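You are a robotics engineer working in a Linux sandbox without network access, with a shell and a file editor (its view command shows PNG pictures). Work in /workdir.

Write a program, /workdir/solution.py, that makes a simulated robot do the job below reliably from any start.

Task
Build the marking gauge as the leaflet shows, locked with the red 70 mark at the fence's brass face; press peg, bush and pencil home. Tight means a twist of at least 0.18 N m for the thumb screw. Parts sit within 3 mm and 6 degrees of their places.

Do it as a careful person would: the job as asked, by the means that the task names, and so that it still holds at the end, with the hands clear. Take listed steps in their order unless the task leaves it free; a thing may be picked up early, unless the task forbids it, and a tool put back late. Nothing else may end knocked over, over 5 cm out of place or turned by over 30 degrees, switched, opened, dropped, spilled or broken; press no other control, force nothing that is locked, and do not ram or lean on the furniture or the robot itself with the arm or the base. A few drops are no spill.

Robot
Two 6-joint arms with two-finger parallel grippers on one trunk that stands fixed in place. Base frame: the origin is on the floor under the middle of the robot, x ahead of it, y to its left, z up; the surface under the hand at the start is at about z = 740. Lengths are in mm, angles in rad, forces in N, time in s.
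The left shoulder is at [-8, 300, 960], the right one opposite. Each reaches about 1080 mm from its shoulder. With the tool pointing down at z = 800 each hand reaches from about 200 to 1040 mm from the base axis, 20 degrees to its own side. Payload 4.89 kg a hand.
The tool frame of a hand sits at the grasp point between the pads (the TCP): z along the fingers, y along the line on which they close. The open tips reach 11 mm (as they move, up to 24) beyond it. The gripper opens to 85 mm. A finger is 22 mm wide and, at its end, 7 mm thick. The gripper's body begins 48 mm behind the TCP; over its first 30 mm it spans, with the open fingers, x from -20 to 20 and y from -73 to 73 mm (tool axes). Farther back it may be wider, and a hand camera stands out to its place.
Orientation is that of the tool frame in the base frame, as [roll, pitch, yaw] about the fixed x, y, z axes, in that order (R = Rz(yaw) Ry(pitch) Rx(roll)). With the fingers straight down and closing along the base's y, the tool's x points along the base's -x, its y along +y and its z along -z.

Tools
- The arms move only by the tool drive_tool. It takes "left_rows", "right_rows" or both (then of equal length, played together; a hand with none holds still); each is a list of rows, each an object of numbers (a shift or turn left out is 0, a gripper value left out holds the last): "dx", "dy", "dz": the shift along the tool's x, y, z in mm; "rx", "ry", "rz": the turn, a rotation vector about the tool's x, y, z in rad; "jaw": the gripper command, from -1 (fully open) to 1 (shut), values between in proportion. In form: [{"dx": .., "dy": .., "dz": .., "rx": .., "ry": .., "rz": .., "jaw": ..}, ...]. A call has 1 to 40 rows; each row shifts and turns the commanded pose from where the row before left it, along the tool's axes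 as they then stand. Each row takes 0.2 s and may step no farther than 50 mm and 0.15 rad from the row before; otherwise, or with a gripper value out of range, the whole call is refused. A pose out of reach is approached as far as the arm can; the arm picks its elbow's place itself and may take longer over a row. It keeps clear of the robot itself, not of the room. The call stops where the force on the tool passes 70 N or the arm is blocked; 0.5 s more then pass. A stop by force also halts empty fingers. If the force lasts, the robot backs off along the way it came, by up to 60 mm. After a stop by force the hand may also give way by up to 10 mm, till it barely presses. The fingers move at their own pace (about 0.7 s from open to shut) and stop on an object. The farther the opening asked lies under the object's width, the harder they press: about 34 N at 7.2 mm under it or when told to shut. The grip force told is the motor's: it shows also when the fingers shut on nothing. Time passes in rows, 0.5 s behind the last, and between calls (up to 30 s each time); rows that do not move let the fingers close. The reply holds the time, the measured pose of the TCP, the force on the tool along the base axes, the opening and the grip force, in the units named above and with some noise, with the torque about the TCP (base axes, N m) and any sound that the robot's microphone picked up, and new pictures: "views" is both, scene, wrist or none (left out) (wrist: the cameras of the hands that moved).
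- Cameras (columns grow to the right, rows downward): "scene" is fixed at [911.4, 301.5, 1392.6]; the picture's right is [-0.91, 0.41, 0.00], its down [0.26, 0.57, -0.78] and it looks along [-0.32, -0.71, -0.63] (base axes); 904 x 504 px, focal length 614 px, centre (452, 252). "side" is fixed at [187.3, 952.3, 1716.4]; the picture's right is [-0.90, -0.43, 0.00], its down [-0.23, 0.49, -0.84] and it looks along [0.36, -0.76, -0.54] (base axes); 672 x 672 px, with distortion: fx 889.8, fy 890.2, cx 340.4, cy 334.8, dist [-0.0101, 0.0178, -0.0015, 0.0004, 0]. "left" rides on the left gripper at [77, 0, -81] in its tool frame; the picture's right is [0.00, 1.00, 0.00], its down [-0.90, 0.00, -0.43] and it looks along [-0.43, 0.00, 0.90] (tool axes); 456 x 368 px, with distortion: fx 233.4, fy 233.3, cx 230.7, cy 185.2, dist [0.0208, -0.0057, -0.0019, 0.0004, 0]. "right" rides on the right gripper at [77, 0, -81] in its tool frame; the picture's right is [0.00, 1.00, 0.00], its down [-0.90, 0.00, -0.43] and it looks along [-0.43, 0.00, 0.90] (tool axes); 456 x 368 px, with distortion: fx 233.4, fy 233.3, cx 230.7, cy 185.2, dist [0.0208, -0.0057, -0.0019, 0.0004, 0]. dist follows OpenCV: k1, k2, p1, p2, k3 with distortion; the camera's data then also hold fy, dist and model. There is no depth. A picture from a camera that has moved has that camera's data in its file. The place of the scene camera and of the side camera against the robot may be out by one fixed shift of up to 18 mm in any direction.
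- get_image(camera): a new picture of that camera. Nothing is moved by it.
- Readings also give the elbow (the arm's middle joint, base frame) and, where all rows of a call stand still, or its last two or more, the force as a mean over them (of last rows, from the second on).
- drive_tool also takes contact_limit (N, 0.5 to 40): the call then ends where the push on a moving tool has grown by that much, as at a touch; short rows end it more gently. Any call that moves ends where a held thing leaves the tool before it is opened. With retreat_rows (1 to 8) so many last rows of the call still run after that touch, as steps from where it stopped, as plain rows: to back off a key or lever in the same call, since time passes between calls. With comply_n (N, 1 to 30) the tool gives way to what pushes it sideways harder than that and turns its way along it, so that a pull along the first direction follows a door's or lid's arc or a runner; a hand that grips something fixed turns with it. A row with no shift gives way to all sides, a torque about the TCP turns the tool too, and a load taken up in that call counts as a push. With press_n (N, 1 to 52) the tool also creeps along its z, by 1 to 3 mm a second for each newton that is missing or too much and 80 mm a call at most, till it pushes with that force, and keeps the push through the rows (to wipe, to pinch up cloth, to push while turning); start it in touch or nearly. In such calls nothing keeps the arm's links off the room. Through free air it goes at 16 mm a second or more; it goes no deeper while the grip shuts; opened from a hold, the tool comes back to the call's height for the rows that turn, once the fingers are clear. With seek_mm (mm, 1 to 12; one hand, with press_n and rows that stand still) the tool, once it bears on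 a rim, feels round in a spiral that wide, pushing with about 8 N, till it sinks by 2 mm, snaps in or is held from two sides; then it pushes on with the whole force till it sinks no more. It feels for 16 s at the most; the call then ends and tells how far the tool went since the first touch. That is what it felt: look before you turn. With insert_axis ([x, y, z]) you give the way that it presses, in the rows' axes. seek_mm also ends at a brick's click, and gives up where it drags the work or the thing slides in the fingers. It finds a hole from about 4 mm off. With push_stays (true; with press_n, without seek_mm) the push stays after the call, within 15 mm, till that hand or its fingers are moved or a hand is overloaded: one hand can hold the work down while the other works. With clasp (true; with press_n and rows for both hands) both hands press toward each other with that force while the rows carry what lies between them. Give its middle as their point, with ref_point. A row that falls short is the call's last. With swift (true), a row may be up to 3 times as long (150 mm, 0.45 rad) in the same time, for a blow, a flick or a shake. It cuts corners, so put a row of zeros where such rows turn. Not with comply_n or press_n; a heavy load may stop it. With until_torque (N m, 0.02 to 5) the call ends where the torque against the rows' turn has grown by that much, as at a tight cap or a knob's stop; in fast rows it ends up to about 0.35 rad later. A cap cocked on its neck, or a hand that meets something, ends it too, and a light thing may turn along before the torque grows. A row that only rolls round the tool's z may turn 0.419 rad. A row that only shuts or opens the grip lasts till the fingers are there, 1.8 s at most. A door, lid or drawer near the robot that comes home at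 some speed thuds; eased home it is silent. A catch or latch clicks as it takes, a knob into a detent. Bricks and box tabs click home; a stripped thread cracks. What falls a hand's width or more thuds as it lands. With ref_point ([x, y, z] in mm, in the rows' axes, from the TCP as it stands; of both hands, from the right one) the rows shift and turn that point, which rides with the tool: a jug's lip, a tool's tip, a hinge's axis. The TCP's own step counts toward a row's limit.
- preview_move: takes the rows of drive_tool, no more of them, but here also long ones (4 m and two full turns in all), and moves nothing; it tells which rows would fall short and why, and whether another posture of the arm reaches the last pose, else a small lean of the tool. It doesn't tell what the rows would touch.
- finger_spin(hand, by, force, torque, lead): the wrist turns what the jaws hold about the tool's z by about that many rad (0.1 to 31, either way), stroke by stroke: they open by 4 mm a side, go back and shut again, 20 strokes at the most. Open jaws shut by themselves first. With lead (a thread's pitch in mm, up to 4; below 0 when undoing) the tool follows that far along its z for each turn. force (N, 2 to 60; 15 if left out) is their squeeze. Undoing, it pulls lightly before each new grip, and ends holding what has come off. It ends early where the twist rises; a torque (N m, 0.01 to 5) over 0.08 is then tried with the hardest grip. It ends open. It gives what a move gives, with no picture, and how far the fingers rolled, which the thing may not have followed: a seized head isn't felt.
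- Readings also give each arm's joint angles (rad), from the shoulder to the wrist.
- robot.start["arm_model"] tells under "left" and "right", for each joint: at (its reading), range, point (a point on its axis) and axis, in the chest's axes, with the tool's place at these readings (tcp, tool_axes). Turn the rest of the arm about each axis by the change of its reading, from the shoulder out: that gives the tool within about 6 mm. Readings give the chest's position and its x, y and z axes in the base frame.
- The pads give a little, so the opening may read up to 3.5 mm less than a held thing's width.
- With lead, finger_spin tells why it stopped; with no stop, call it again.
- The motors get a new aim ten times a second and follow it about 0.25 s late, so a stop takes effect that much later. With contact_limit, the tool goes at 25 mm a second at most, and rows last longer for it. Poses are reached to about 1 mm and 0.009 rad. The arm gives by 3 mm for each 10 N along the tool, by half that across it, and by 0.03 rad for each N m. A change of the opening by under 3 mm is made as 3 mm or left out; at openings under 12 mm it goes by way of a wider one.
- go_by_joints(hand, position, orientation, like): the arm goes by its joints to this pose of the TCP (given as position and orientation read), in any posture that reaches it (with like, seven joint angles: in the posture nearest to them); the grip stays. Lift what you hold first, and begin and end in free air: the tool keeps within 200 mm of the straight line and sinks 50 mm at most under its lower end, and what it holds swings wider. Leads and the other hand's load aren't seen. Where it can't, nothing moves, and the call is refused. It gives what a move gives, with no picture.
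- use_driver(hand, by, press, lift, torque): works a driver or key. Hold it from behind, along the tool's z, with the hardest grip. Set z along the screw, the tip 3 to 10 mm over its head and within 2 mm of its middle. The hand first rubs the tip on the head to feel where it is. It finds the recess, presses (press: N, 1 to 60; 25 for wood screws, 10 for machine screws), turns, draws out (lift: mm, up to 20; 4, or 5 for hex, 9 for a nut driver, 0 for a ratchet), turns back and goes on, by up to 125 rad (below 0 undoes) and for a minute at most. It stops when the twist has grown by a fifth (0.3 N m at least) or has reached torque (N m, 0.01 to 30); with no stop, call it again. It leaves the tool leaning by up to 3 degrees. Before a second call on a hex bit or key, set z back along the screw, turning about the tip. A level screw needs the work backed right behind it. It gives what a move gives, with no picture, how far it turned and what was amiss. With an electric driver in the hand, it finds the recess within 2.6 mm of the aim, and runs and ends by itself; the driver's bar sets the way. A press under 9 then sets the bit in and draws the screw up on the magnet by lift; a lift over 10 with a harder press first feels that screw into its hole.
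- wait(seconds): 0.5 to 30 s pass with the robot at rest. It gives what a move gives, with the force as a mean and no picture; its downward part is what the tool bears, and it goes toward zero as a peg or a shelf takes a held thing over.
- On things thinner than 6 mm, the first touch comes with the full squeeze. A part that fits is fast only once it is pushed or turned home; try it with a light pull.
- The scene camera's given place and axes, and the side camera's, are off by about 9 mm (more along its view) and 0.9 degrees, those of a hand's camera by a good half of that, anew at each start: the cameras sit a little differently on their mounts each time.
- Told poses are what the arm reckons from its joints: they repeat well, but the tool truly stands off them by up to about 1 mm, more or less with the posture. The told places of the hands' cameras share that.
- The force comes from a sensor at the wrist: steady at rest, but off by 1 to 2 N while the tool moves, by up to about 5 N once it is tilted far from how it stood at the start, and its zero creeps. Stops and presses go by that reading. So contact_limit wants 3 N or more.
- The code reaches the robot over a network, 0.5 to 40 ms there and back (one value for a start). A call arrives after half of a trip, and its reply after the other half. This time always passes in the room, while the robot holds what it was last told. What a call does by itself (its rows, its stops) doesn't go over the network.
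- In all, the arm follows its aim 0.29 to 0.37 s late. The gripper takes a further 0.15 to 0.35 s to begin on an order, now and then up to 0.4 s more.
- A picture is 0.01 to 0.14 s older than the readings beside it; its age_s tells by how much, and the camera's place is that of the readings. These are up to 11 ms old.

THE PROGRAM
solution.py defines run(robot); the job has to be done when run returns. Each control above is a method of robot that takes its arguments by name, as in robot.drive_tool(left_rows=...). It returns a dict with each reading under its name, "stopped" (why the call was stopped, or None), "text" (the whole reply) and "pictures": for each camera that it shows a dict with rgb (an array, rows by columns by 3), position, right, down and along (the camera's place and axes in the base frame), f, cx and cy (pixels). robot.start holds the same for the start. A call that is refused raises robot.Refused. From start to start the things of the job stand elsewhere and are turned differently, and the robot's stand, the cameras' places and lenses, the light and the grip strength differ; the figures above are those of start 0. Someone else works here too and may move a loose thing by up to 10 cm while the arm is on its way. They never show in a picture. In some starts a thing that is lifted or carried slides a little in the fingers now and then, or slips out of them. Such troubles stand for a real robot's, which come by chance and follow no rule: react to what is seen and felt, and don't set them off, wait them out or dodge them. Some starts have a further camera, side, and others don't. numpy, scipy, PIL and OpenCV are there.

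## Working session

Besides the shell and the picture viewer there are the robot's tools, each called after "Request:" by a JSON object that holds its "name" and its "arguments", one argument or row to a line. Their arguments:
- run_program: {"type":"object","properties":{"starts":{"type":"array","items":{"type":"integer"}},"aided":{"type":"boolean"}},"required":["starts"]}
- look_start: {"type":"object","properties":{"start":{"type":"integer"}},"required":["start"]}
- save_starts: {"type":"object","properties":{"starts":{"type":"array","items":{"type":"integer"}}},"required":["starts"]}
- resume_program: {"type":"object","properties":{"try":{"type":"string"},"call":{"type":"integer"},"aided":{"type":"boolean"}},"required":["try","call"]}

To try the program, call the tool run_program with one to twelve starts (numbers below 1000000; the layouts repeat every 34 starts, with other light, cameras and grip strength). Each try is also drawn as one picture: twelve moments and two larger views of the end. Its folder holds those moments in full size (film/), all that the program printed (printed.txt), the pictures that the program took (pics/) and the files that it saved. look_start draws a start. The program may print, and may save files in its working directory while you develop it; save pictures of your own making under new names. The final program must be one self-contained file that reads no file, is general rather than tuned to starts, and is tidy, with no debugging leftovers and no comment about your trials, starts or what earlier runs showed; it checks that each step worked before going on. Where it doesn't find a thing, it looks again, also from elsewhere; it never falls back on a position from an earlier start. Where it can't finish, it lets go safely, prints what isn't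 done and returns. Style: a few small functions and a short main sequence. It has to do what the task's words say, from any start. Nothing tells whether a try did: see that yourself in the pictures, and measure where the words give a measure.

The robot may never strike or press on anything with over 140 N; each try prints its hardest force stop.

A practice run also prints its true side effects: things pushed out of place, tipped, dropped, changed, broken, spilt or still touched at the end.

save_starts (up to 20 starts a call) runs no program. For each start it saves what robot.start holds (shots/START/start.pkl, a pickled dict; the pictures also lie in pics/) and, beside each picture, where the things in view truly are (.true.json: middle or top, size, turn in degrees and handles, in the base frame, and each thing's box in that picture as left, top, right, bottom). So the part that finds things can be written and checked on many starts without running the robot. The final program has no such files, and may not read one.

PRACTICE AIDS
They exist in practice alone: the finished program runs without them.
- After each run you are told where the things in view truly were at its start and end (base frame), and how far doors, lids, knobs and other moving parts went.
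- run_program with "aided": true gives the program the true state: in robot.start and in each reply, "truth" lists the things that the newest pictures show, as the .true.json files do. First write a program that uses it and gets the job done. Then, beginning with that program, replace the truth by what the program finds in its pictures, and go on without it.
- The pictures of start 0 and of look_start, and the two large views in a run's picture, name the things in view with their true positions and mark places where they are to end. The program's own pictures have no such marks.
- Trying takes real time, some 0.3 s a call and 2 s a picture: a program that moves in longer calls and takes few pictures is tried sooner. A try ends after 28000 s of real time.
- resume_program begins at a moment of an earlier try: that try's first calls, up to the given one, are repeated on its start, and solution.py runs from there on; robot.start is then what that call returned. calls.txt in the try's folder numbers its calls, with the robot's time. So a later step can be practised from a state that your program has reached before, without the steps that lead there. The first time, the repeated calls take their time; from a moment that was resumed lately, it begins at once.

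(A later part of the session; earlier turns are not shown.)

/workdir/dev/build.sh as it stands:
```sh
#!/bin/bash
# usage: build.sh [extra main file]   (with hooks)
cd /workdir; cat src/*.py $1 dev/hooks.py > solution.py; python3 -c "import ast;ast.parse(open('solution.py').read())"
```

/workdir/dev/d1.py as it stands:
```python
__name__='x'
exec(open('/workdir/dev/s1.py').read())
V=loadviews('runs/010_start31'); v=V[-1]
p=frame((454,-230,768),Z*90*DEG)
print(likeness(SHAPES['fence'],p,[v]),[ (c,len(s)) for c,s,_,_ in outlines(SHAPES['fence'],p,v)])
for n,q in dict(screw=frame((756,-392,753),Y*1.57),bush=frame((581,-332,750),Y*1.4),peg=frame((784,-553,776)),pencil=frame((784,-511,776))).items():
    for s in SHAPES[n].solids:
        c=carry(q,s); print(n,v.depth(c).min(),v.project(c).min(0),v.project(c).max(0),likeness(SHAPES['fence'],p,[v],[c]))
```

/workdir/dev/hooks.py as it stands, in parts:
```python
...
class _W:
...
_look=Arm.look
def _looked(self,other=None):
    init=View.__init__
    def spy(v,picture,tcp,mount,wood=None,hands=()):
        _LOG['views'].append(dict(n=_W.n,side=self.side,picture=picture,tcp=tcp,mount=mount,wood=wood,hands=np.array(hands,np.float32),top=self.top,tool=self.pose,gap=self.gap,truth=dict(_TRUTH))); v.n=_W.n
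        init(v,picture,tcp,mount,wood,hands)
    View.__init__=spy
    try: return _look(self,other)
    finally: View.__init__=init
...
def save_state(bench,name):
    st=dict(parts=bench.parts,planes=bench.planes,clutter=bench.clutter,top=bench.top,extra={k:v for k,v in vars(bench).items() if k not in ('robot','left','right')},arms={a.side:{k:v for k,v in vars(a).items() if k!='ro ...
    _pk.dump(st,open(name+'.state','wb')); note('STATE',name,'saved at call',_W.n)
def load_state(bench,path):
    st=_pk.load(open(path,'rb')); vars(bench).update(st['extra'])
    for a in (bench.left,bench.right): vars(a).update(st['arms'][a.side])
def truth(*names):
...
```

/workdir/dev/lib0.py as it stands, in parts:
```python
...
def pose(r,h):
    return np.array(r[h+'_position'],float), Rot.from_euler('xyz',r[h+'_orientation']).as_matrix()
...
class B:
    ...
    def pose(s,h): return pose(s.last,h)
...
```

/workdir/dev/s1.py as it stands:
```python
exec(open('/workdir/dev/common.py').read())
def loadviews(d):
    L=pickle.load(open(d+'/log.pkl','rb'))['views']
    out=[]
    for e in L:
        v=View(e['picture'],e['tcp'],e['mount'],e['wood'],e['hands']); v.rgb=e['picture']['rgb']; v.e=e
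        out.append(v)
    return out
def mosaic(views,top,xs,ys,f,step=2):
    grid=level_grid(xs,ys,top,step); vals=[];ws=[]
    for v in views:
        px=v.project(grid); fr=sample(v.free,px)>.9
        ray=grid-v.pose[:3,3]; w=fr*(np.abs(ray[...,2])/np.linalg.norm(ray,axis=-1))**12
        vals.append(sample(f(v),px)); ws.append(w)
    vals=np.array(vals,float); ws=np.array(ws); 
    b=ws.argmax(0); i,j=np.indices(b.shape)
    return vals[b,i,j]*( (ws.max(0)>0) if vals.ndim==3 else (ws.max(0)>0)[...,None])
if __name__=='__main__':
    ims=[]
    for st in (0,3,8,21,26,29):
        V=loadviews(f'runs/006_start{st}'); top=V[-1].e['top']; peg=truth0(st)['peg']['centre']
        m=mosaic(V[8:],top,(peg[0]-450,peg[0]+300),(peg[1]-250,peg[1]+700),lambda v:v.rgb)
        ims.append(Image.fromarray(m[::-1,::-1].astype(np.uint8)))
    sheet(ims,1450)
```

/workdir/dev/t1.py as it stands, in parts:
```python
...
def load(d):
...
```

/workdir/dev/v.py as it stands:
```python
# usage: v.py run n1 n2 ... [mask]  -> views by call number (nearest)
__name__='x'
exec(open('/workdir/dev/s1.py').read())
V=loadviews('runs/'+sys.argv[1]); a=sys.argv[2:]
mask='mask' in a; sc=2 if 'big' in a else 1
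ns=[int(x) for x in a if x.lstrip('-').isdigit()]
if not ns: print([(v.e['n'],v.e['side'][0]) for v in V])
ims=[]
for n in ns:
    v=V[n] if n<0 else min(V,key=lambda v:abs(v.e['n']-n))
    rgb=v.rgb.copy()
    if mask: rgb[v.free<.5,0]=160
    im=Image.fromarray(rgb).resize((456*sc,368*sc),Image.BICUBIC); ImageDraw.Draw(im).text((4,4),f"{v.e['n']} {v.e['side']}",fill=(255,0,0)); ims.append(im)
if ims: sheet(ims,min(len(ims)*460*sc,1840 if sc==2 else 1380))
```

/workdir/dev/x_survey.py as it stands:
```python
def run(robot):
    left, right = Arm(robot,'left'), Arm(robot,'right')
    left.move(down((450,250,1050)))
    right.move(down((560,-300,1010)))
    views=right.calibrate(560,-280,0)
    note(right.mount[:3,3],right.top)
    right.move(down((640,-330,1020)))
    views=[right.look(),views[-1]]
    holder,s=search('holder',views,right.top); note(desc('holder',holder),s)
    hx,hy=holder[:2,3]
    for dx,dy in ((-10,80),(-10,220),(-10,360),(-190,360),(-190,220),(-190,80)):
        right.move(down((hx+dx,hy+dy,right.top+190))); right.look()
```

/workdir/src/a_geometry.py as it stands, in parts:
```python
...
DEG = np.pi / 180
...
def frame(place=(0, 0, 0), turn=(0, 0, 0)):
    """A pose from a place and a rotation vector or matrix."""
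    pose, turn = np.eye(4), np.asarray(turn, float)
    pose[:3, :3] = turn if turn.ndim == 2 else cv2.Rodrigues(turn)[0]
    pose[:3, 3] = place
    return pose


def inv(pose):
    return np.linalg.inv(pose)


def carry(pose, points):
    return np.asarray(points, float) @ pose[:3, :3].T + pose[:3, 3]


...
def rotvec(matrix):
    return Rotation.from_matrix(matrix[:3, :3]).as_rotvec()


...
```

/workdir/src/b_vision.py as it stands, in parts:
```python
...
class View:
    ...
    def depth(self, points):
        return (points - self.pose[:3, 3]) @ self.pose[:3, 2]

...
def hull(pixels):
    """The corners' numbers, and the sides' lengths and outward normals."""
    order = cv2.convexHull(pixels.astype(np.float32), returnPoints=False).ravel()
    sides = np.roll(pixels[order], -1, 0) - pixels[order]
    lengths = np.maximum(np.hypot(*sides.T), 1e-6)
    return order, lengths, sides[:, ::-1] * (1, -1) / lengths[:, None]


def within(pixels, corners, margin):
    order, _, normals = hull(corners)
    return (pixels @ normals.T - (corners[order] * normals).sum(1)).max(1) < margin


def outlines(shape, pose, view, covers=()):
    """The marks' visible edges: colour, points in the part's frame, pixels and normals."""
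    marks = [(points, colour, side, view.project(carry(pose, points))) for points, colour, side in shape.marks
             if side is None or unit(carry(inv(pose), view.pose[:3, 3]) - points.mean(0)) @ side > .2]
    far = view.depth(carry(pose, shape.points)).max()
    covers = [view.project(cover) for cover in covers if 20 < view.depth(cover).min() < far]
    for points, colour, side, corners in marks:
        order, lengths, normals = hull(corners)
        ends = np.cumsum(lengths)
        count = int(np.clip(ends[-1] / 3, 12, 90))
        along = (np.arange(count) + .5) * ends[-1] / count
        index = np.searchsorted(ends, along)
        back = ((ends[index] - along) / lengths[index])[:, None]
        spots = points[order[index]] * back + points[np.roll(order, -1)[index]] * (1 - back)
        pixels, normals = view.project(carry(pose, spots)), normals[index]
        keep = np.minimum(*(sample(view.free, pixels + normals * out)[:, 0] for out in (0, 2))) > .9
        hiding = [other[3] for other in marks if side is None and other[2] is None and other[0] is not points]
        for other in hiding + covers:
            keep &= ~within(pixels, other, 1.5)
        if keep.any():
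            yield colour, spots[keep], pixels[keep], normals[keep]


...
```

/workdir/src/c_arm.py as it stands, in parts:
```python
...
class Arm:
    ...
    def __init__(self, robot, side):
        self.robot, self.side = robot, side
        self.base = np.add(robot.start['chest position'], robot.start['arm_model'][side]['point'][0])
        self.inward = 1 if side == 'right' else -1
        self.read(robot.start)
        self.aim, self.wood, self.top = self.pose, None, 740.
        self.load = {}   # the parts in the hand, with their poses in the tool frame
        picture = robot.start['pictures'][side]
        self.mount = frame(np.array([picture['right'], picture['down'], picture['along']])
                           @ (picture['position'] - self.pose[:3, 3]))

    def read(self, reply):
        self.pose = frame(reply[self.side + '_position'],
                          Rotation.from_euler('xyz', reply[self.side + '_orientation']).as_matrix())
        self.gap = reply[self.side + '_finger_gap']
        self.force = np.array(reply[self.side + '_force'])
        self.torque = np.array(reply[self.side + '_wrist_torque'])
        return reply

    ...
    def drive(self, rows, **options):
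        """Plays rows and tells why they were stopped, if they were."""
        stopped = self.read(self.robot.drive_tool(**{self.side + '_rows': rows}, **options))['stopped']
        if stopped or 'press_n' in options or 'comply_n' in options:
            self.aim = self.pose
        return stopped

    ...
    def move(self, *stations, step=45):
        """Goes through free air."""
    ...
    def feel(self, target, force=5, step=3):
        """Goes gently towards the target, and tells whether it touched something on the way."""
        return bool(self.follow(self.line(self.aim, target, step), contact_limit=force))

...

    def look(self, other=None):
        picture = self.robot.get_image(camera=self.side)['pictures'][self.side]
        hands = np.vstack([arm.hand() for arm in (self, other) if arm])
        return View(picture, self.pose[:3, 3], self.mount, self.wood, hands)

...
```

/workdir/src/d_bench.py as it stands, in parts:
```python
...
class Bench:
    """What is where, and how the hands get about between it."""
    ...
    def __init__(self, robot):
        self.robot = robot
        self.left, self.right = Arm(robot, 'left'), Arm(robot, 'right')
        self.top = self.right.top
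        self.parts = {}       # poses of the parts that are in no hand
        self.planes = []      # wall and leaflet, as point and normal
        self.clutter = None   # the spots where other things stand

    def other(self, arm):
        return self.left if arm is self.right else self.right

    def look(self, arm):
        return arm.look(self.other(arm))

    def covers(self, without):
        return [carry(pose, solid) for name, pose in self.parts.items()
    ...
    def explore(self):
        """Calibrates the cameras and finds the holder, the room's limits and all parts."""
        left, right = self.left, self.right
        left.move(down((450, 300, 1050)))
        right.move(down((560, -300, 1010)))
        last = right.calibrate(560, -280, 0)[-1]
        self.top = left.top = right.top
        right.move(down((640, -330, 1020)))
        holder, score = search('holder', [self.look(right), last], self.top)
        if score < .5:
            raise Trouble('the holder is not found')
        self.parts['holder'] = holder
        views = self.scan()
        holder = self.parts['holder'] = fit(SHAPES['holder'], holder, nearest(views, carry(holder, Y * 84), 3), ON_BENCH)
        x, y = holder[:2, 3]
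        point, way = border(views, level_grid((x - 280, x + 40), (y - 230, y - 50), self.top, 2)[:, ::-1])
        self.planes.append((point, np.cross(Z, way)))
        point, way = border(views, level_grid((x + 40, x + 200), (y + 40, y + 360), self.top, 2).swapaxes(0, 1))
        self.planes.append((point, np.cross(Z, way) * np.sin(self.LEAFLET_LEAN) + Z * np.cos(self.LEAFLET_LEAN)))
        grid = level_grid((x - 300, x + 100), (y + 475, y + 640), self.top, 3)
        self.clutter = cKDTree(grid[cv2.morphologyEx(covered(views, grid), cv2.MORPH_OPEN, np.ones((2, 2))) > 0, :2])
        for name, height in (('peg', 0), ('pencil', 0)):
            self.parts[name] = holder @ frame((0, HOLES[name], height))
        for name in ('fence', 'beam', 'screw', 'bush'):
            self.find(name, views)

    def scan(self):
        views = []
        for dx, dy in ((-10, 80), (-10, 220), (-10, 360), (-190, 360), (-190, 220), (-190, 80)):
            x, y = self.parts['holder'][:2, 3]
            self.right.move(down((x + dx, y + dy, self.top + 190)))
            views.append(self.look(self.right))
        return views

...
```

```bash
cd /workdir && python3 - <<'EOF'
s=open('src/b_vision.py').read()
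s=s.replace("""    order, _, normals = hull(corners)
    return (pixels @ normals.T - (corners[order] * normals).sum(1)).max(1) < margin""","""    order, _, normals = hull(corners)
    return ((pixels @ normals.T - (corners[order] * normals).sum(1)).max(1) < margin) & (len(order) > 2)""")
s=s.replace("if 20 < view.depth(cover).min() < far]","if 0 < view.depth(cover).min() < far]")
open('src/b_vision.py','w').write(s)
EOF
python3 dev/d1.py | tail -3; dev/build.sh dev/x2.py
```

```text
peg 7.763602422602806 [-146.  -195.7] [-146.  -195.7] 0.68561554
peg 21.66697658508907 [-146.  -195.7] [-146.  -195.7] 0.68561554
pencil -7.186621522113249 [-146.  -195.7] [-146.  -195.7] 0.68561554
```

Request:
{"name": "run_program", "arguments": {
  "starts": [31],
  "aided": true
}}

```text
start 31: the program ran to its end; ended at 201 s after 130 calls; force stops 0; side effects: pg fence is still touched; pg beam is still touched; picture: runs/011_start31/film.png
truly, at the start (base frame, mm): gauge fence middle [539.0, -399.0, 768.0], turned 81.0 degrees; gauge beam middle [755.0, -257.0, 749.0], turned 95.0 degrees; thumb screw middle [756.0, -392.0, 753.0], turned -15.0 degrees; stop peg middle [785.0, -553.0, 775.0], turned -90.0 degrees; pencil bush middle [581.0, -332.0, 750.0], turned -160.0 degrees; pencil stub middle [784.0, -510.0, 786.0], turned -90.0 degrees; handle knob middle [580.0, -10.0, 751.0], turned -90.0 degrees; orange nail tin middle [650.0, -48.0, 769.0], turned -113.0 degrees; yellow nail tin middle [650.0, 30.0, 769.0], turned -130.0 degrees; black nail tin middle [728.0, -48.0, 769.0], turned -79.0 degrees; white nail tin middle [728.0, 30.0, 769.0], turned -96.0 degrees
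truly, at the end (base frame, mm): gauge fence middle [453.0, -244.0, 769.0], turned 87.0 degrees; gauge beam middle [453.0, -229.0, 769.0], turned 89.0 degrees; thumb screw middle [756.0, -392.0, 753.0], turned -15.0 degrees; stop peg middle [785.0, -553.0, 775.0], turned -90.0 degrees; pencil bush middle [581.0, -332.0, 750.0], turned -160.0 degrees; pencil stub middle [784.0, -510.0, 786.0], turned -90.0 degrees; handle knob middle [580.0, -10.0, 751.0], turned -90.0 degrees; orange nail tin middle [650.0, -48.0, 769.0], turned -113.0 degrees; yellow nail tin middle [650.0, 30.0, 769.0], turned -130.0 degrees; black nail tin middle [728.0, -48.0, 769.0], turned -79.0 degrees; white nail tin middle [728.0, 30.0, 769.0], turned -96.0 degrees; blue nail tin middle [806.0, -48.0, 769.0], turned -45.0 degrees; red nail tin middle [806.0, 30.0, 769.0], turned -62.0 degrees; tote floor middle [660.0, 220.0, 747.0], turned -90.0 degrees
```

```bash
cd /workdir && tail -n +19 runs/011_start31/notes.txt
```

```text
[87 t130] left [   1.6  -32.2 -101.4] 739.8947787880812 740.3557458290621
[87 t130] take beam hold [94.6  0.  14.6] width 22 along [-0.  -7.9 -6.1]
[90 t140] spot beam [453.3 -89.5 750. ] yaw 89.4 tilt 0.0 0.9445881 moved [-1.   0.2 -0. ]
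[93 t144]     drive_tool left {'contact_limit': 8} [455.0, 4.9, 764.7] F [0.6, -0.6, -1.2] M [-0.08, 0.05, -0.04] gap 36.3 
[95 t147] gripped beam 21.8 [ 0.8 -0.8 -1.1]
[96 t148]    TRUE beam [454.0, -90.0, 768.0] 90.0 0 {'foot_top_z': [758.0, 778.0]}
[97 t148] in hand beam shift [-0.1 -0.4  0.9] turn [ 0.   0.5 -0. ] 0.94305134 gap 21.8
[97 t148]    TRUE beam [454.0, -90.0, 768.0] 90.0 0 {'foot_top_z': [758.0, 778.0]}
[97 t148] take fence hold [ 0.  -0.   9.5] width 65 along [  0.   0. -10.]
[100 t154] spot fence [ 453.3 -229.9  768.2] yaw 88.2 tilt 0.3 0.6802694 moved [-0.7 -0.1 -0. ]
[106 t161]     drive_tool right {'contact_limit': 8} [453.6, -229.5, 777.2] F [-0.1, 0.1, 0.5] M [0.0, -0.01, 0.02] gap 79.2 
[111 t167] gripped fence 66.3 [-0.4  0.2  0.4]
[113 t167]    TRUE fence [452.0, -228.0, 768.0] 89.0 0 {'foot_top_z': [740.0, 796.0]}
[113 t167]    TRUE beam [454.0, -90.0, 768.0] 90.0 0 {'foot_top_z': [758.0, 778.0]}
[113 t167] STATE held saved at call 113
[120 t172] fence by left [ 451.9 -228.1  768.2] yaw 88.3 tilt 0.3 by right [ 453.3 -229.9  768.2] yaw 88.2 tilt 0.3 beam [ 457.1 -110.8  769.1] yaw 88.5 tilt 0.3 [ 456.6 -110.5  769.1] yaw 88.3 tilt 0.3
[120 t172]    TRUE fence [452.0, -228.0, 768.0] 89.0 0 {'foot_top_z': [740.0, 796.0]}
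[120 t172]    TRUE beam [457.0, -111.0, 769.0] 89.0 0 {'foot_top_z': [759.0, 779.0]}
[121 t174]     drive_tool left {'contact_limit': 4} [459.3, -19.8, 783.9] F [0.5, -0.5, -2.1] M [-0.03, 0.04, -0.06] gap 21.8 stopped in row 5 (left hand): TOUCH
[121 t174] depth [15.5  0.1 -0.4] [ 0.5 -0.5 -2.1] [-0.   0.  -0.1] [-0.4  0.2  0.4]
[122 t174]    TRUE fence [452.0, -229.0, 768.0] 89.0 0 {'foot_top_z': [740.0, 796.0]}
[122 t174]    TRUE beam [457.0, -114.0, 769.0] 89.0 0 {'foot_top_z': [759.0, 779.0]}
[123 t191]     drive_tool left {'press_n': 8, 'seek_mm': 4, 'insert_axis': [0.61, 0.01, 0.79]} [459.4, -22.7, 785.0] F [1.6, 7.2, -2.2] M [0.16, 0.06, 0.1] gap 21.8 the left tool went since the first touch: [-0.1, -1.7, 0.9]
[123 t191] depth [12.7 -0.2 -0.6] [ 1.6  7.2 -2.2] [0.2 0.1 0.1] [-0.4  0.2  0.4]
[124 t191]    TRUE fence [452.0, -231.0, 768.0] 89.0 0 {'foot_top_z': [740.0, 796.0]}
[124 t191]    TRUE beam [458.0, -117.0, 769.0] 89.0 1 {'foot_top_z': [758.0, 780.0]}
[125 t193]     drive_tool left {'contact_limit': 15} [459.3, -26.7, 785.2] F [1.0, 0.7, -2.3] M [0.17, 0.05, 0.01] gap 21.8 stopped in row 4 (left hand): TOUCH
[125 t193] depth [ 8.8 -1.3 -0.8] [ 1.   0.7 -2.3] [0.2 0.1 0. ] [-0.4  0.2  0.4]
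[126 t194]     drive_tool left {'contact_limit': 15} [458.5, -30.6, 785.4] F [1.5, 0.8, -2.6] M [0.18, 0.06, 0.07] gap 21.8 stopped in row 4 (left hand): TOUCH
[126 t194] depth [ 4.8 -0.9 -0.2] [ 1.5  0.8 -2.6] [0.2 0.1 0.1] [-0.4  0.2  0.4]
[127 t195]     drive_tool left {'contact_limit': 15} [457.9, -34.0, 784.9] F [0.7, -1.0, -2.4] M [0.21, 0.0, 0.05] gap 21.8 stopped in row 4 (left hand): TOUCH
[127 t195] depth [1.3 0.9 0.2] [ 0.7 -1.  -2.4] [0.2 0.  0.1] [-0.4  0.2  0.4]
[128 t201]     drive_tool left {'contact_limit': 15} [455.1, -135.3, 784.8] F [2.6, 4.0, -4.0] M [0.19, 0.17, -0.01] gap 21.8 
[128 t201] depth [-99.9   1.5  -0.8] [ 2.6  4.  -4. ] [ 0.2  0.2 -0. ] [-0.4  0.2  0.4]
[130 t201]    TRUE fence [453.0, -244.0, 769.0] 87.0 0 {'foot_top_z': [741.0, 797.0]}
[130 t201]    TRUE beam [453.0, -229.0, 769.0] 89.0 1 {'foot_top_z': [757.0, 780.0]}
[130 t201] STATE inserted saved at call 130
[130 t201] real 212.53384447097778
```

```bash
cd /workdir && python3 dev/v.py 011_start31 100 119 120 122 124 130; sed -n 108,131p runs/011_start31/calls.txt | cut -c1-260
```

```text
108 162.8 s drive_tool
109 163.8 s drive_tool
110 164.9 s drive_tool
111 166.8 s drive_tool
112 166.8 s get_image
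113 166.8 s get_image
114 167.9 s drive_tool
115 169.0 s drive_tool
116 170.1 s drive_tool
117 171.1 s drive_tool
118 172.2 s drive_tool
119 172.2 s get_image
120 172.2 s get_image
121 173.7 s drive_tool
122 173.7 s get_image
123 191.2 s drive_tool
124 191.2 s get_image
125 192.6 s drive_tool
126 194.0 s drive_tool
127 195.4 s drive_tool
128 201.3 s drive_tool
129 201.3 s get_image
130 201.3 s get_image
```

View /tmp/a.png

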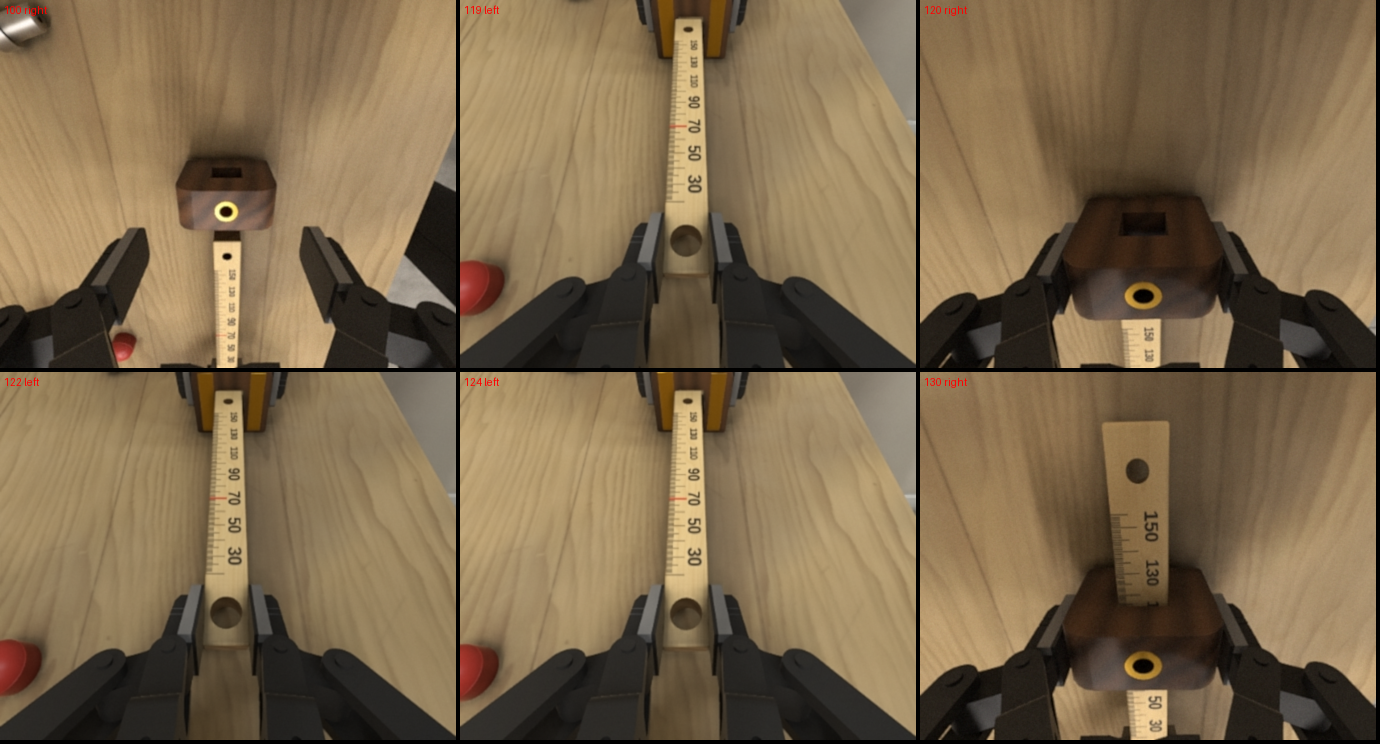

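View /workdir/runs/011_start31/film.png

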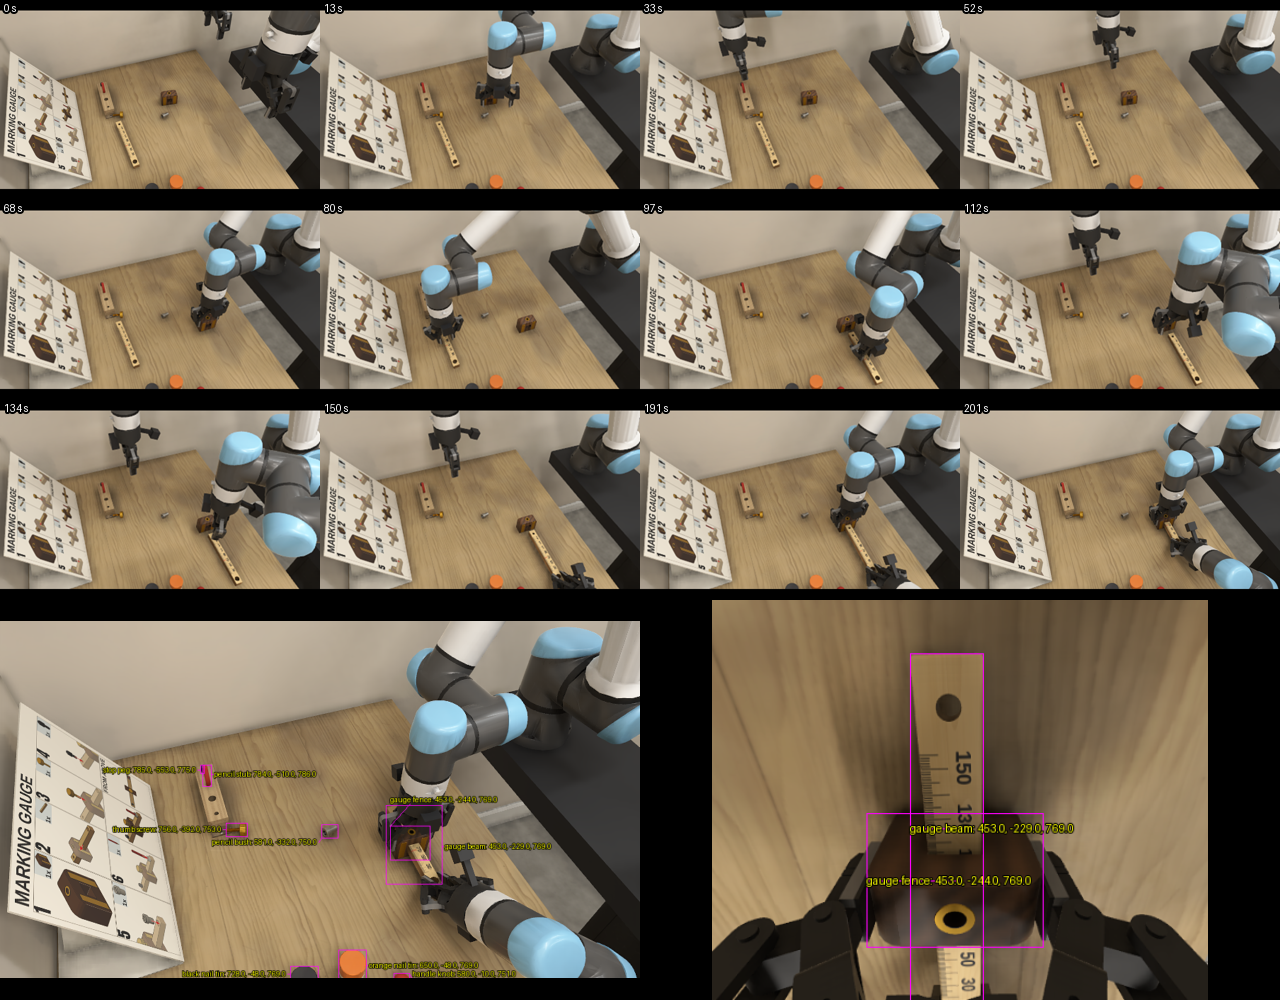

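```bash
cd /workdir && python3 - <<'EOF'
s=open('src/c_arm.py').read()
s=s.replace("""        self.load = {}   # the parts in the hand, with their poses in the tool frame
""","""        self.load = {}   # the parts in the hand, with their poses in the tool frame
        self.other = None
""")
s=s.replace("""        stopped = self.read(self.robot.drive_tool(**{self.side + '_rows': rows}, **options))['stopped']
        if stopped or 'press_n' in options or 'comply_n' in options:
            self.aim = self.pose
        return stopped""","""        reply = self.robot.drive_tool(**{self.side + '_rows': rows}, **options)
        stopped = self.other.read(self.read(reply))['stopped']
        if stopped or 'press_n' in options or 'comply_n' in options:
            self.aim = self.pose
        return stopped""")
s=s.replace("def look(self, other=None):","def look(self):").replace("for arm in (self, other) if arm])","for arm in (self, self.other)])")
open('src/c_arm.py','w').write(s)
s=open('src/d_bench.py').read()
s=s.replace("""        self.top = self.right.top
""","""        self.left.other, self.right.other = self.right, self.left
        self.top = self.right.top
""",1)
s=s.replace("""    def other(self, arm):
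        return self.left if arm is self.right else self.right

    def look(self, arm):
        return arm.look(self.other(arm))

""","").replace("self.other(arm)","arm.other").replace("self.look(right)","right.look()").replace("self.look(self.right)","self.right.look()")
open('src/d_bench.py','w').write(s)
import re
for f in ('src/e_handling.py','dev/x2.py'):
    s=open(f).read(); s=re.sub(r"bench\.look\((\w+)\)",r"\1.look()",s); open(f,'w').write(s)
s=open('dev/hooks.py').read()
s=s.replace("def _looked(self,other=None):","def _looked(self):").replace("_look(self,other)","_look(self)").replace("for k,v in vars(a).items() if k!='robot'","for k,v in vars(a).items() if k not in ('robot','other')")
s=s.replace("""def load_state(bench,path):
    st=_pk.load(open(path,'rb')); vars(bench).update(st['extra'])
    for a in (bench.left,bench.right): vars(a).update(st['arms'][a.side])""","""def load_state(robot,path):
    st=_pk.load(open(path,'rb')); full=_pk.load(open('/workdir/shots/0/start.pkl','rb'))
    keep=robot.start; robot.start=full; bench=Bench(robot); robot.start=keep
    vars(bench).update(st['extra'])
    for a in (bench.left,bench.right): vars(a).update(st['arms'][a.side])
    return bench""")
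open('dev/hooks.py','w').write(s)
EOF
cat > dev/x3.py <<'EOF'


def run(robot):
    bench = load_state(robot, '/workdir/runs/011_start31/held.state')
    left, right = bench.left, bench.right
    fence = frame((451.9, -228.1, 767.7), Z * 88.3 * DEG)
    at = lambda depth, y=0, z=0: fence @ frame((115 - depth, y, z)) @ inv(left.load['beam'])
    tipp = carry(left.load['beam'], X * -100)
    def where(tag):
        np.set_printoptions(precision=2)
        print(tag, 'tip', np.round(carry(inv(fence) @ left.pose, tipp), 2), 'aim', np.round(carry(inv(fence) @ left.aim, tipp), 2), 'rot', np.round(rotvec(inv(left.aim) @ left.pose) * 1000), 'q', _W.last['left_joint angles'], 'F', left.force, 'R', right.pose[:3, 3], right.force, file=_out)
    for d, y, z in [(-15, 0, 0), (-4, 0, 0), (-15, 0, 0), (-4, 0, 0), (-4, .5, 0), (-4, 1, 0), (-4, 1.5, 0), (-4, 2, 0), (-4, 1.5, 0), (-4, 1, 0), (-4, .5, 0), (-4, 0, 0), (-4, 0, .5), (-4, 0, 1), (-4, 0, 1.5), (-4, 0, 2), (-4, 0, 1.5), (-4, 0, 1), (-4, 0, .5), (-4, 0, 0),
                    (-15, 0, 0), (-4, 0, 0), (-15, 1, 0), (-4, 1, 0), (-15, 0, 1), (-4, 0, 1), (-15, 0, 0), (-10, 0, 0), (-7, 0, 0), (-4, 0, 0)]:
        left.move(at(d, y, z)); where((d, y, z))
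    left.drive([{}] * 5); where('wait')
    left.drive([{}] * 10); where('wait')
EOF
dev/build.sh dev/x3.py
```

```text
(no output)
```

Request:
{"name": "resume_program", "arguments": {
  "try": "runs/011_start31",
  "call": 113,
  "aided": true
}}

```text
start 31: the program ran to its end; ended at 203 s after 32 calls; force stops 0; side effects: pg fence is still touched; pg beam is still touched; picture: runs/012_start31/film.png
truly, at the start (base frame, mm): gauge fence middle [539.0, -399.0, 768.0], turned 81.0 degrees; gauge beam middle [755.0, -257.0, 749.0], turned 95.0 degrees; thumb screw middle [756.0, -392.0, 753.0], turned -15.0 degrees; stop peg middle [785.0, -553.0, 775.0], turned -90.0 degrees; pencil bush middle [581.0, -332.0, 750.0], turned -160.0 degrees; pencil stub middle [784.0, -510.0, 786.0], turned -90.0 degrees; handle knob middle [580.0, -10.0, 751.0], turned -90.0 degrees; orange nail tin middle [650.0, -48.0, 769.0], turned -113.0 degrees; yellow nail tin middle [650.0, 30.0, 769.0], turned -130.0 degrees; black nail tin middle [728.0, -48.0, 769.0], turned -79.0 degrees; white nail tin middle [728.0, 30.0, 769.0], turned -96.0 degrees
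truly, at the end (base frame, mm): gauge fence middle [452.0, -228.0, 768.0], turned 89.0 degrees; gauge beam middle [457.0, -109.0, 768.0], turned 89.0 degrees; thumb screw middle [756.0, -392.0, 753.0], turned -15.0 degrees; stop peg middle [785.0, -553.0, 775.0], turned -90.0 degrees; pencil bush middle [581.0, -332.0, 750.0], turned -160.0 degrees; pencil stub middle [784.0, -510.0, 786.0], turned -90.0 degrees; handle knob middle [580.0, -10.0, 751.0], turned -90.0 degrees; orange nail tin middle [650.0, -48.0, 769.0], turned -113.0 degrees; yellow nail tin middle [650.0, 30.0, 769.0], turned -130.0 degrees; black nail tin middle [728.0, -48.0, 769.0], turned -79.0 degrees; white nail tin middle [728.0, 30.0, 769.0], turned -96.0 degrees; tote floor middle [660.0, 220.0, 747.0], turned -90.0 degrees; blue nail tin middle [806.0, -48.0, 769.0], turned -45.0 degrees; red nail tin middle [806.0, 30.0, 769.0], turned -62.0 degrees; long divider middle [785.0, 190.0, 764.0], turned -90.0 degrees; tote side middle [825.0, 190.0, 764.0], turned -90.0 degrees
```

```bash
cd /workdir && cat runs/012*/notes.txt | cut -c1-170
```

```text
(-15, 0, 0) tip [30.22 -0.61  0.35] aim [30. -0.  0.] rot [-1.  3. -4.] q [0.227, 0.693, 0.0, 2.251, 3.204, 0.674, 1.902] F [ 0.6 -1.2 -2. ] R [ 452.2 -230.   777.2] [-0.
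(-4, 0, 0) tip [19.41 -0.37  0.24] aim [19.  0.  0.] rot [-0.  3. -3.] q [0.25, 0.705, 0.0, 2.236, 3.227, 0.681, 1.939] F [ 0.4 -0.6 -1.9] R [ 452.2 -230.   777.2] [-0.4 
(-15, 0, 0) tip [29.5  -0.3   0.04] aim [30. -0.  0.] rot [ 0.  3. -4.] q [0.227, 0.695, 0.0, 2.251, 3.208, 0.674, 1.906] F [ 0.6 -1.2 -1.5] R [ 452.2 -230.1  777.2] [ 0.
(-4, 0, 0) tip [19.21 -0.48  0.04] aim [19.  0.  0.] rot [-0.  3. -3.] q [0.25, 0.705, 0.0, 2.234, 3.229, 0.681, 1.939] F [ 0.8 -0.7 -1.8] R [ 452.2 -230.   777.2] [-0.2 
(-4, 0.5, 0) tip [19.21 -0.51 -0.06] aim [19.   0.5  0. ] rot [-0.  3. -4.] q [0.25, 0.707, 0.0, 2.234, 3.229, 0.681, 1.939] F [ 0.7 -1.1 -1.9] R [ 452.2 -230.   777.2] [
(-4, 1, 0) tip [19.58  0.4  -0.16] aim [19.  1.  0.] rot [-0.  3. -4.] q [0.25, 0.705, 0.0, 2.238, 3.231, 0.681, 1.939] F [ 0.4 -1.1 -2. ] R [ 452.2 -230.   777.2] [-0.5 
(-4, 1.5, 0) tip [19.58  0.4  -0.16] aim [19.   1.5  0. ] rot [-0.  3. -4.] q [0.25, 0.705, 0.0, 2.238, 3.231, 0.681, 1.939] F [ 0.5 -0.8 -2.1] R [ 452.2 -230.   777.2] [
(-4, 2, 0) tip [19.05  1.39  0.64] aim [19.  2.  0.] rot [-0.  3. -4.] q [0.251, 0.705, 0.0, 2.238, 3.232, 0.681, 1.941] F [ 1.  -0.8 -1.9] R [ 452.2 -230.1  777.2] [-0.6
(-4, 1.5, 0) tip [19.05  1.39  0.54] aim [19.   1.5  0. ] rot [-0.  3. -4.] q [0.251, 0.705, 0.0, 2.238, 3.232, 0.681, 1.941] F [ 0.7 -1.1 -2.1] R [ 452.2 -230.1  777.2] 
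(-4, 1, 0) tip [18.68  0.48  0.24] aim [19.  1.  0.] rot [-0.  3. -4.] q [0.251, 0.705, 0.0, 2.236, 3.231, 0.681, 1.943] F [ 1.  -1.  -2.1] R [ 452.2 -230.1  777.2] [-0.5
(-4, 0.5, 0) tip [18.68  0.48  0.24] aim [19.   0.5  0. ] rot [-0.  3. -4.] q [0.251, 0.705, 0.0, 2.236, 3.231, 0.681, 1.943] F [ 0.9 -0.6 -2.2] R [ 452.2 -230.1  777.2] 
(-4, 0, 0) tip [19.31 -0.71 -0.06] aim [19.  0.  0.] rot [-0.  3. -4.] q [0.25, 0.705, 0.0, 2.234, 3.227, 0.681, 1.939] F [ 0.9 -0.8 -2.3] R [ 452.2 -230.1  777.2] [-0.4 
(-4, 0, 0.5) tip [19.32 -0.81  1.04] aim [19.   0.   0.5] rot [-0.  3. -4.] q [0.25, 0.703, 0.0, 2.234, 3.225, 0.681, 1.939] F [ 1.  -0.9 -2.3] R [ 452.2 -230.1  777.2] [
(-4, 0, 1) tip [19.32 -0.81  1.04] aim [19.  0.  1.] rot [-0.  3. -4.] q [0.25, 0.703, 0.0, 2.234, 3.225, 0.681, 1.939] F [ 0.9 -1.  -2. ] R [ 452.2 -230.1  777.2] [-0.3 
(-4, 0, 1.5) tip [19.32 -0.81  1.84] aim [19.   0.   1.5] rot [-0.  3. -4.] q [0.25, 0.702, 0.0, 2.234, 3.222, 0.681, 1.939] F [ 1.  -1.  -2.3] R [ 452.2 -230.1  777.2] [
(-4, 0, 2) tip [19.32 -0.81  1.84] aim [19.  0.  2.] rot [-0.  3. -4.] q [0.25, 0.702, 0.0, 2.234, 3.222, 0.681, 1.939] F [ 1.  -0.9 -2.1] R [ 452.2 -230.1  777.2] [-0.4 
(-4, 0, 1.5) tip [19.32 -0.81  1.84] aim [19.   0.   1.5] rot [-0.  3. -4.] q [0.25, 0.702, 0.0, 2.234, 3.222, 0.681, 1.939] F [ 0.6 -1.  -2.1] R [ 452.2 -230.1  777.2] [
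(-4, 0, 1) tip [19.32 -0.81  1.84] aim [19.  0.  1.] rot [-0.  3. -4.] q [0.25, 0.702, 0.0, 2.234, 3.222, 0.681, 1.939] F [ 1.  -0.9 -2.1] R [ 452.2 -230.1  777.2] [-0.5 
(-4, 0, 0.5) tip [19.41 -0.7   0.84] aim [19.   0.   0.5] rot [-0.  3. -4.] q [0.25, 0.703, 0.0, 2.234, 3.225, 0.681, 1.939] F [ 1.2 -1.2 -2.1] R [ 452.2 -230.1  777.2] [
(-4, 0, 0) tip [19.41 -0.7   0.74] aim [19.  0.  0.] rot [-0.  3. -4.] q [0.25, 0.703, 0.0, 2.234, 3.225, 0.681, 1.939] F [ 1.5 -1.3 -1.6] R [ 452.2 -230.1  777.2] [-0.2 
(-15, 0, 0) tip [30.32 -0.58  0.44] aim [30. -0.  0.] rot [-0.  3. -4.] q [0.225, 0.693, 0.0, 2.251, 3.203, 0.674, 1.902] F [ 0.3 -1.4 -1.8] R [ 452.2 -230.1  777.2] [-0.
(-4, 0, 0) tip [18.99  0.12  0.14] aim [19.  0.  0.] rot [-0.  3. -3.] q [0.251, 0.705, 0.0, 2.234, 3.229, 0.681, 1.941] F [ 0.8 -1.  -1.9] R [ 452.2 -230.   777.2] [-0.3
(-15, 1, 0) tip [29.77  0.81  0.74] aim [30.  1.  0.] rot [-0.  3. -4.] q [0.227, 0.693, 0.0, 2.255, 3.208, 0.674, 1.906] F [ 0.8 -1.2 -1.9] R [ 452.2 -230.1  777.2] [-0.
(-4, 1, 0) tip [19.38  0.53  0.64] aim [19.  1.  0.] rot [-0.  3. -3.] q [0.25, 0.703, 0.0, 2.238, 3.229, 0.681, 1.941] F [ 0.2 -0.6 -1.5] R [ 452.2 -230.   777.2] [-0.5 
(-15, 0, 1) tip [29.79 -0.29  1.34] aim [30. -0.  1.] rot [-0.  4. -4.] q [0.227, 0.691, 0.0, 2.251, 3.203, 0.674, 1.904] F [ 0.5 -1.6 -1.8] R [ 452.2 -230.1  777.2] [-0.
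(-4, 0, 1) tip [18.81 -0.49  1.34] aim [19.  0.  1.] rot [-0.  3. -3.] q [0.251, 0.703, 0.0, 2.234, 3.227, 0.681, 1.941] F [ 1.  -0.8 -1.5] R [ 452.2 -230.   777.2] [0.1 
(-15, 0, 0) tip [30.   -0.72  0.14] aim [30. -0.  0.] rot [-1.  4. -4.] q [0.225, 0.695, 0.0, 2.251, 3.204, 0.674, 1.902] F [ 0.5 -1.7 -1.6] R [ 452.2 -230.1  777.2] [-0.
(-10, 0, 0) tip [24.99 -0.37  0.24] aim [25. -0.  0.] rot [-1.  4. -4.] q [0.237, 0.7, 0.0, 2.244, 3.217, 0.677, 1.92] F [ 0.6 -0.7 -1.7] R [ 452.2 -230.1  777.2] [-0.4  
(-7, 0, 0) tip [21.71 -0.89 -0.26] aim [22.  0.  0.] rot [ 1.  3. -4.] q [0.244, 0.703, 0.0, 2.238, 3.224, 0.679, 1.93] F [ 0.8 -0.5 -2.2] R [ 452.2 -230.1  777.2] [-0.6 
(-4, 0, 0) tip [18.71 -0.49  0.24] aim [19.  0.  0.] rot [-0.  3. -3.] q [0.251, 0.705, 0.0, 2.232, 3.227, 0.681, 1.941] F [ 0.5 -0.6 -1.9] R [ 452.2 -230.   777.2] [-0.3
wait tip [18.91 -0.65  0.25] aim [19.  0.  0.] rot [-1.  3. -4.] q [0.251, 0.705, 0.0, 2.234, 3.227, 0.681, 1.941] F [ 0.8 -0.5 -1.8] R [ 452.2 -230.   777.2] [-0.2  0.1 
wait tip [18.91 -0.65  0.25] aim [19.  0.  0.] rot [-1.  3. -4.] q [0.251, 0.705, 0.0, 2.234, 3.227, 0.681, 1.941] F [ 0.9 -0.7 -1.8] R [ 452.2 -230.1  777.2] [-0.5  0.2 
[32 t203] real 47.58442497253418
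```

```bash
cd /workdir && cat > dev/x3.py <<'EOF'


def run(robot):
    bench = load_state(robot, '/workdir/runs/011_start31/held.state')
    left, right = bench.left, bench.right
    held = inv(right.pose) @ frame((451.9, -228.1, 767.7), Z * 88.3 * DEG)
    at = lambda depth, y=0, z=0: right.pose @ held @ frame((115 - depth, y, z)) @ inv(left.load['beam'])
    tipp = carry(left.load['beam'], X * -100)
    for y, z in [(0, 0), (.8, 0), (-.8, 0), (0, .8), (0, -.8), (.8, .8), (-.8, .8), (.8, -.8), (-.8, -.8), (1.6, 0), (-1.6, 0), (0, 1.6), (0, -1.6), (0, 0), (0, 0), (.4, .4), (-.4, -.4), (.4, -.4), (-.4, .4)]:
        left.move(at(-3, y, z))
        a = carry(inv(right.pose @ held) @ left.pose, tipp)
        hit = left.feel(at(5, y, z), 3, 1)
        print((y, z), 'HIT' if hit else 'in ', np.round(a, 1), np.round(carry(inv(right.pose @ held) @ left.pose, tipp), 1), left.force, right.pose[:3, 3], file=_out)
        left.move(at(-3, y, z))
    left.look(); right.look()
EOF
dev/build.sh dev/x3.py
```

```text
(no output)
```

Request:
{"name": "resume_program", "arguments": {
  "try": "runs/011_start31",
  "call": 113,
  "aided": true
}}

```text
start 31: the program ran to its end; ended at 249 s after 59 calls; force stops 0; side effects: pg fence is still touched; pg beam is still touched; picture: runs/013_start31/film.png
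truly, at the start (base frame, mm): gauge fence middle [539.0, -399.0, 768.0], turned 81.0 degrees; gauge beam middle [755.0, -257.0, 749.0], turned 95.0 degrees; thumb screw middle [756.0, -392.0, 753.0], turned -15.0 degrees; stop peg middle [785.0, -553.0, 775.0], turned -90.0 degrees; pencil bush middle [581.0, -332.0, 750.0], turned -160.0 degrees; pencil stub middle [784.0, -510.0, 786.0], turned -90.0 degrees; handle knob middle [580.0, -10.0, 751.0], turned -90.0 degrees; orange nail tin middle [650.0, -48.0, 769.0], turned -113.0 degrees; yellow nail tin middle [650.0, 30.0, 769.0], turned -130.0 degrees; black nail tin middle [728.0, -48.0, 769.0], turned -79.0 degrees; white nail tin middle [728.0, 30.0, 769.0], turned -96.0 degrees
truly, at the end (base frame, mm): gauge fence middle [453.0, -234.0, 768.0], turned 89.0 degrees; gauge beam middle [458.0, -116.0, 768.0], turned 89.0 degrees; thumb screw middle [756.0, -392.0, 753.0], turned -15.0 degrees; stop peg middle [785.0, -553.0, 775.0], turned -90.0 degrees; pencil bush middle [581.0, -332.0, 750.0], turned -160.0 degrees; pencil stub middle [784.0, -510.0, 786.0], turned -90.0 degrees; handle knob middle [580.0, -10.0, 751.0], turned -90.0 degrees; orange nail tin middle [650.0, -48.0, 769.0], turned -113.0 degrees; yellow nail tin middle [650.0, 30.0, 769.0], turned -130.0 degrees; black nail tin middle [728.0, -48.0, 769.0], turned -79.0 degrees; white nail tin middle [728.0, 30.0, 769.0], turned -96.0 degrees; tote floor middle [660.0, 220.0, 747.0], turned -90.0 degrees; blue nail tin middle [806.0, -48.0, 769.0], turned -45.0 degrees; red nail tin middle [806.0, 30.0, 769.0], turned -62.0 degrees; long divider middle [785.0, 190.0, 764.0], turned -90.0 degrees; tote side middle [825.0, 190.0,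 764.0], turned -90.0 degrees
```

```bash
cd /workdir && grep -v drive_tool runs/013*/notes.txt | cut -c1-170
```

```text
(0, 0) HIT [17.8 -0.2  0.8] [13.   1.1  0.6] [ 0.8 -1.  -1.9] [ 452.4 -230.2  777.3]
(0.8, 0) HIT [17.8 -0.8  0.6] [14.5  0.   0.3] [ 0.6 -1.2 -2. ] [ 452.6 -230.9  777.2]
(-0.8, 0) HIT [18.4 -1.5  0.1] [14.8 -1.8 -0.2] [ 0.6  0.4 -1.6] [ 452.6 -231.3  777.2]
(0, 0.8) in  [18.2  0.7  0.3] [10.   0.9  0.1] [ 0.7 -0.7 -1.7] [ 452.6 -231.4  777.2]
(0, -0.8) HIT [18.2  0.6 -1.4] [13.8  0.6 -0.4] [ 0.5  0.2 -0.8] [ 452.3 -231.7  777.3]
(0.8, 0.8) in  [18.4  0.3  0.6] [10.5  0.6  0.6] [ 0.1 -0.7 -1.9] [ 452.4 -231.8  777.3]
(-0.8, 0.8) HIT [18.5 -1.2  1.4] [14.8 -1.4  0.8] [ 0.8 -0.8 -1.5] [ 452.5 -232.3  777.4]
(0.8, -0.8) HIT [18.5 -0.2 -0.6] [13.7  0.3 -0.5] [ 0.5 -1.  -1.5] [ 452.5 -232.7  777.4]
(-0.8, -0.8) HIT [17.8  0.6 -0.3] [13.4  0.9 -0.1] [-0.1 -1.  -1.5] [ 452.6 -233.1  777.3]
(1.6, 0) in  [18.1  1.1  0. ] [10.6  1.2  0.2] [ 0.6 -0.6 -1.8] [ 452.6 -233.2  777.3]
(-1.6, 0) HIT [18.2 -1.9 -0.6] [14.8 -1.9 -0. ] [ 0.9 -0.5 -1.5] [ 452.5 -233.6  777.3]
(0, 1.6) HIT [18.1 -0.7  1.9] [14.7 -0.8  2. ] [ 0.7 -0.5 -2.1] [ 452.6 -233.9  777.3]
(0, -1.6) HIT [17.9 -0.4 -2. ] [14.5 -0.1 -2.2] [ 0.5 -0.8 -1.9] [ 452.6 -234.2  777.3]
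(0, 0) in  [17.9 -0.   0.1] [10.2  0.6  0.5] [ 0.6 -1.  -1.7] [ 452.7 -234.2  777.3]
(0, 0) HIT [17.8  0.1  0.1] [13.6  0.8  0.1] [ 0.1 -0.6 -1.9] [ 452.7 -234.8  777.2]
(0.4, 0.4) HIT [18.5 -0.4  0.2] [13.   0.8  0.2] [-0.1 -1.3 -1.9] [ 452.9 -235.   777.2]
(-0.4, -0.4) HIT [18.2 -1.7 -0.3] [14.9 -1.5 -0.5] [ 0.7 -0.2 -1.7] [ 453.  -235.6  777.3]
(0.4, -0.4) in  [18.   1.  -0.3] [10.3  1.4  0.2] [ 0.8 -0.5 -1.1] [ 453.  -235.6  777.3]
(-0.4, 0.4) HIT [18.   0.2  0.9] [13.1  1.1  0.8] [ 0.5 -1.2 -2. ] [ 453.1 -235.8  777.3]
[59 t249] real 109.03483319282532
```

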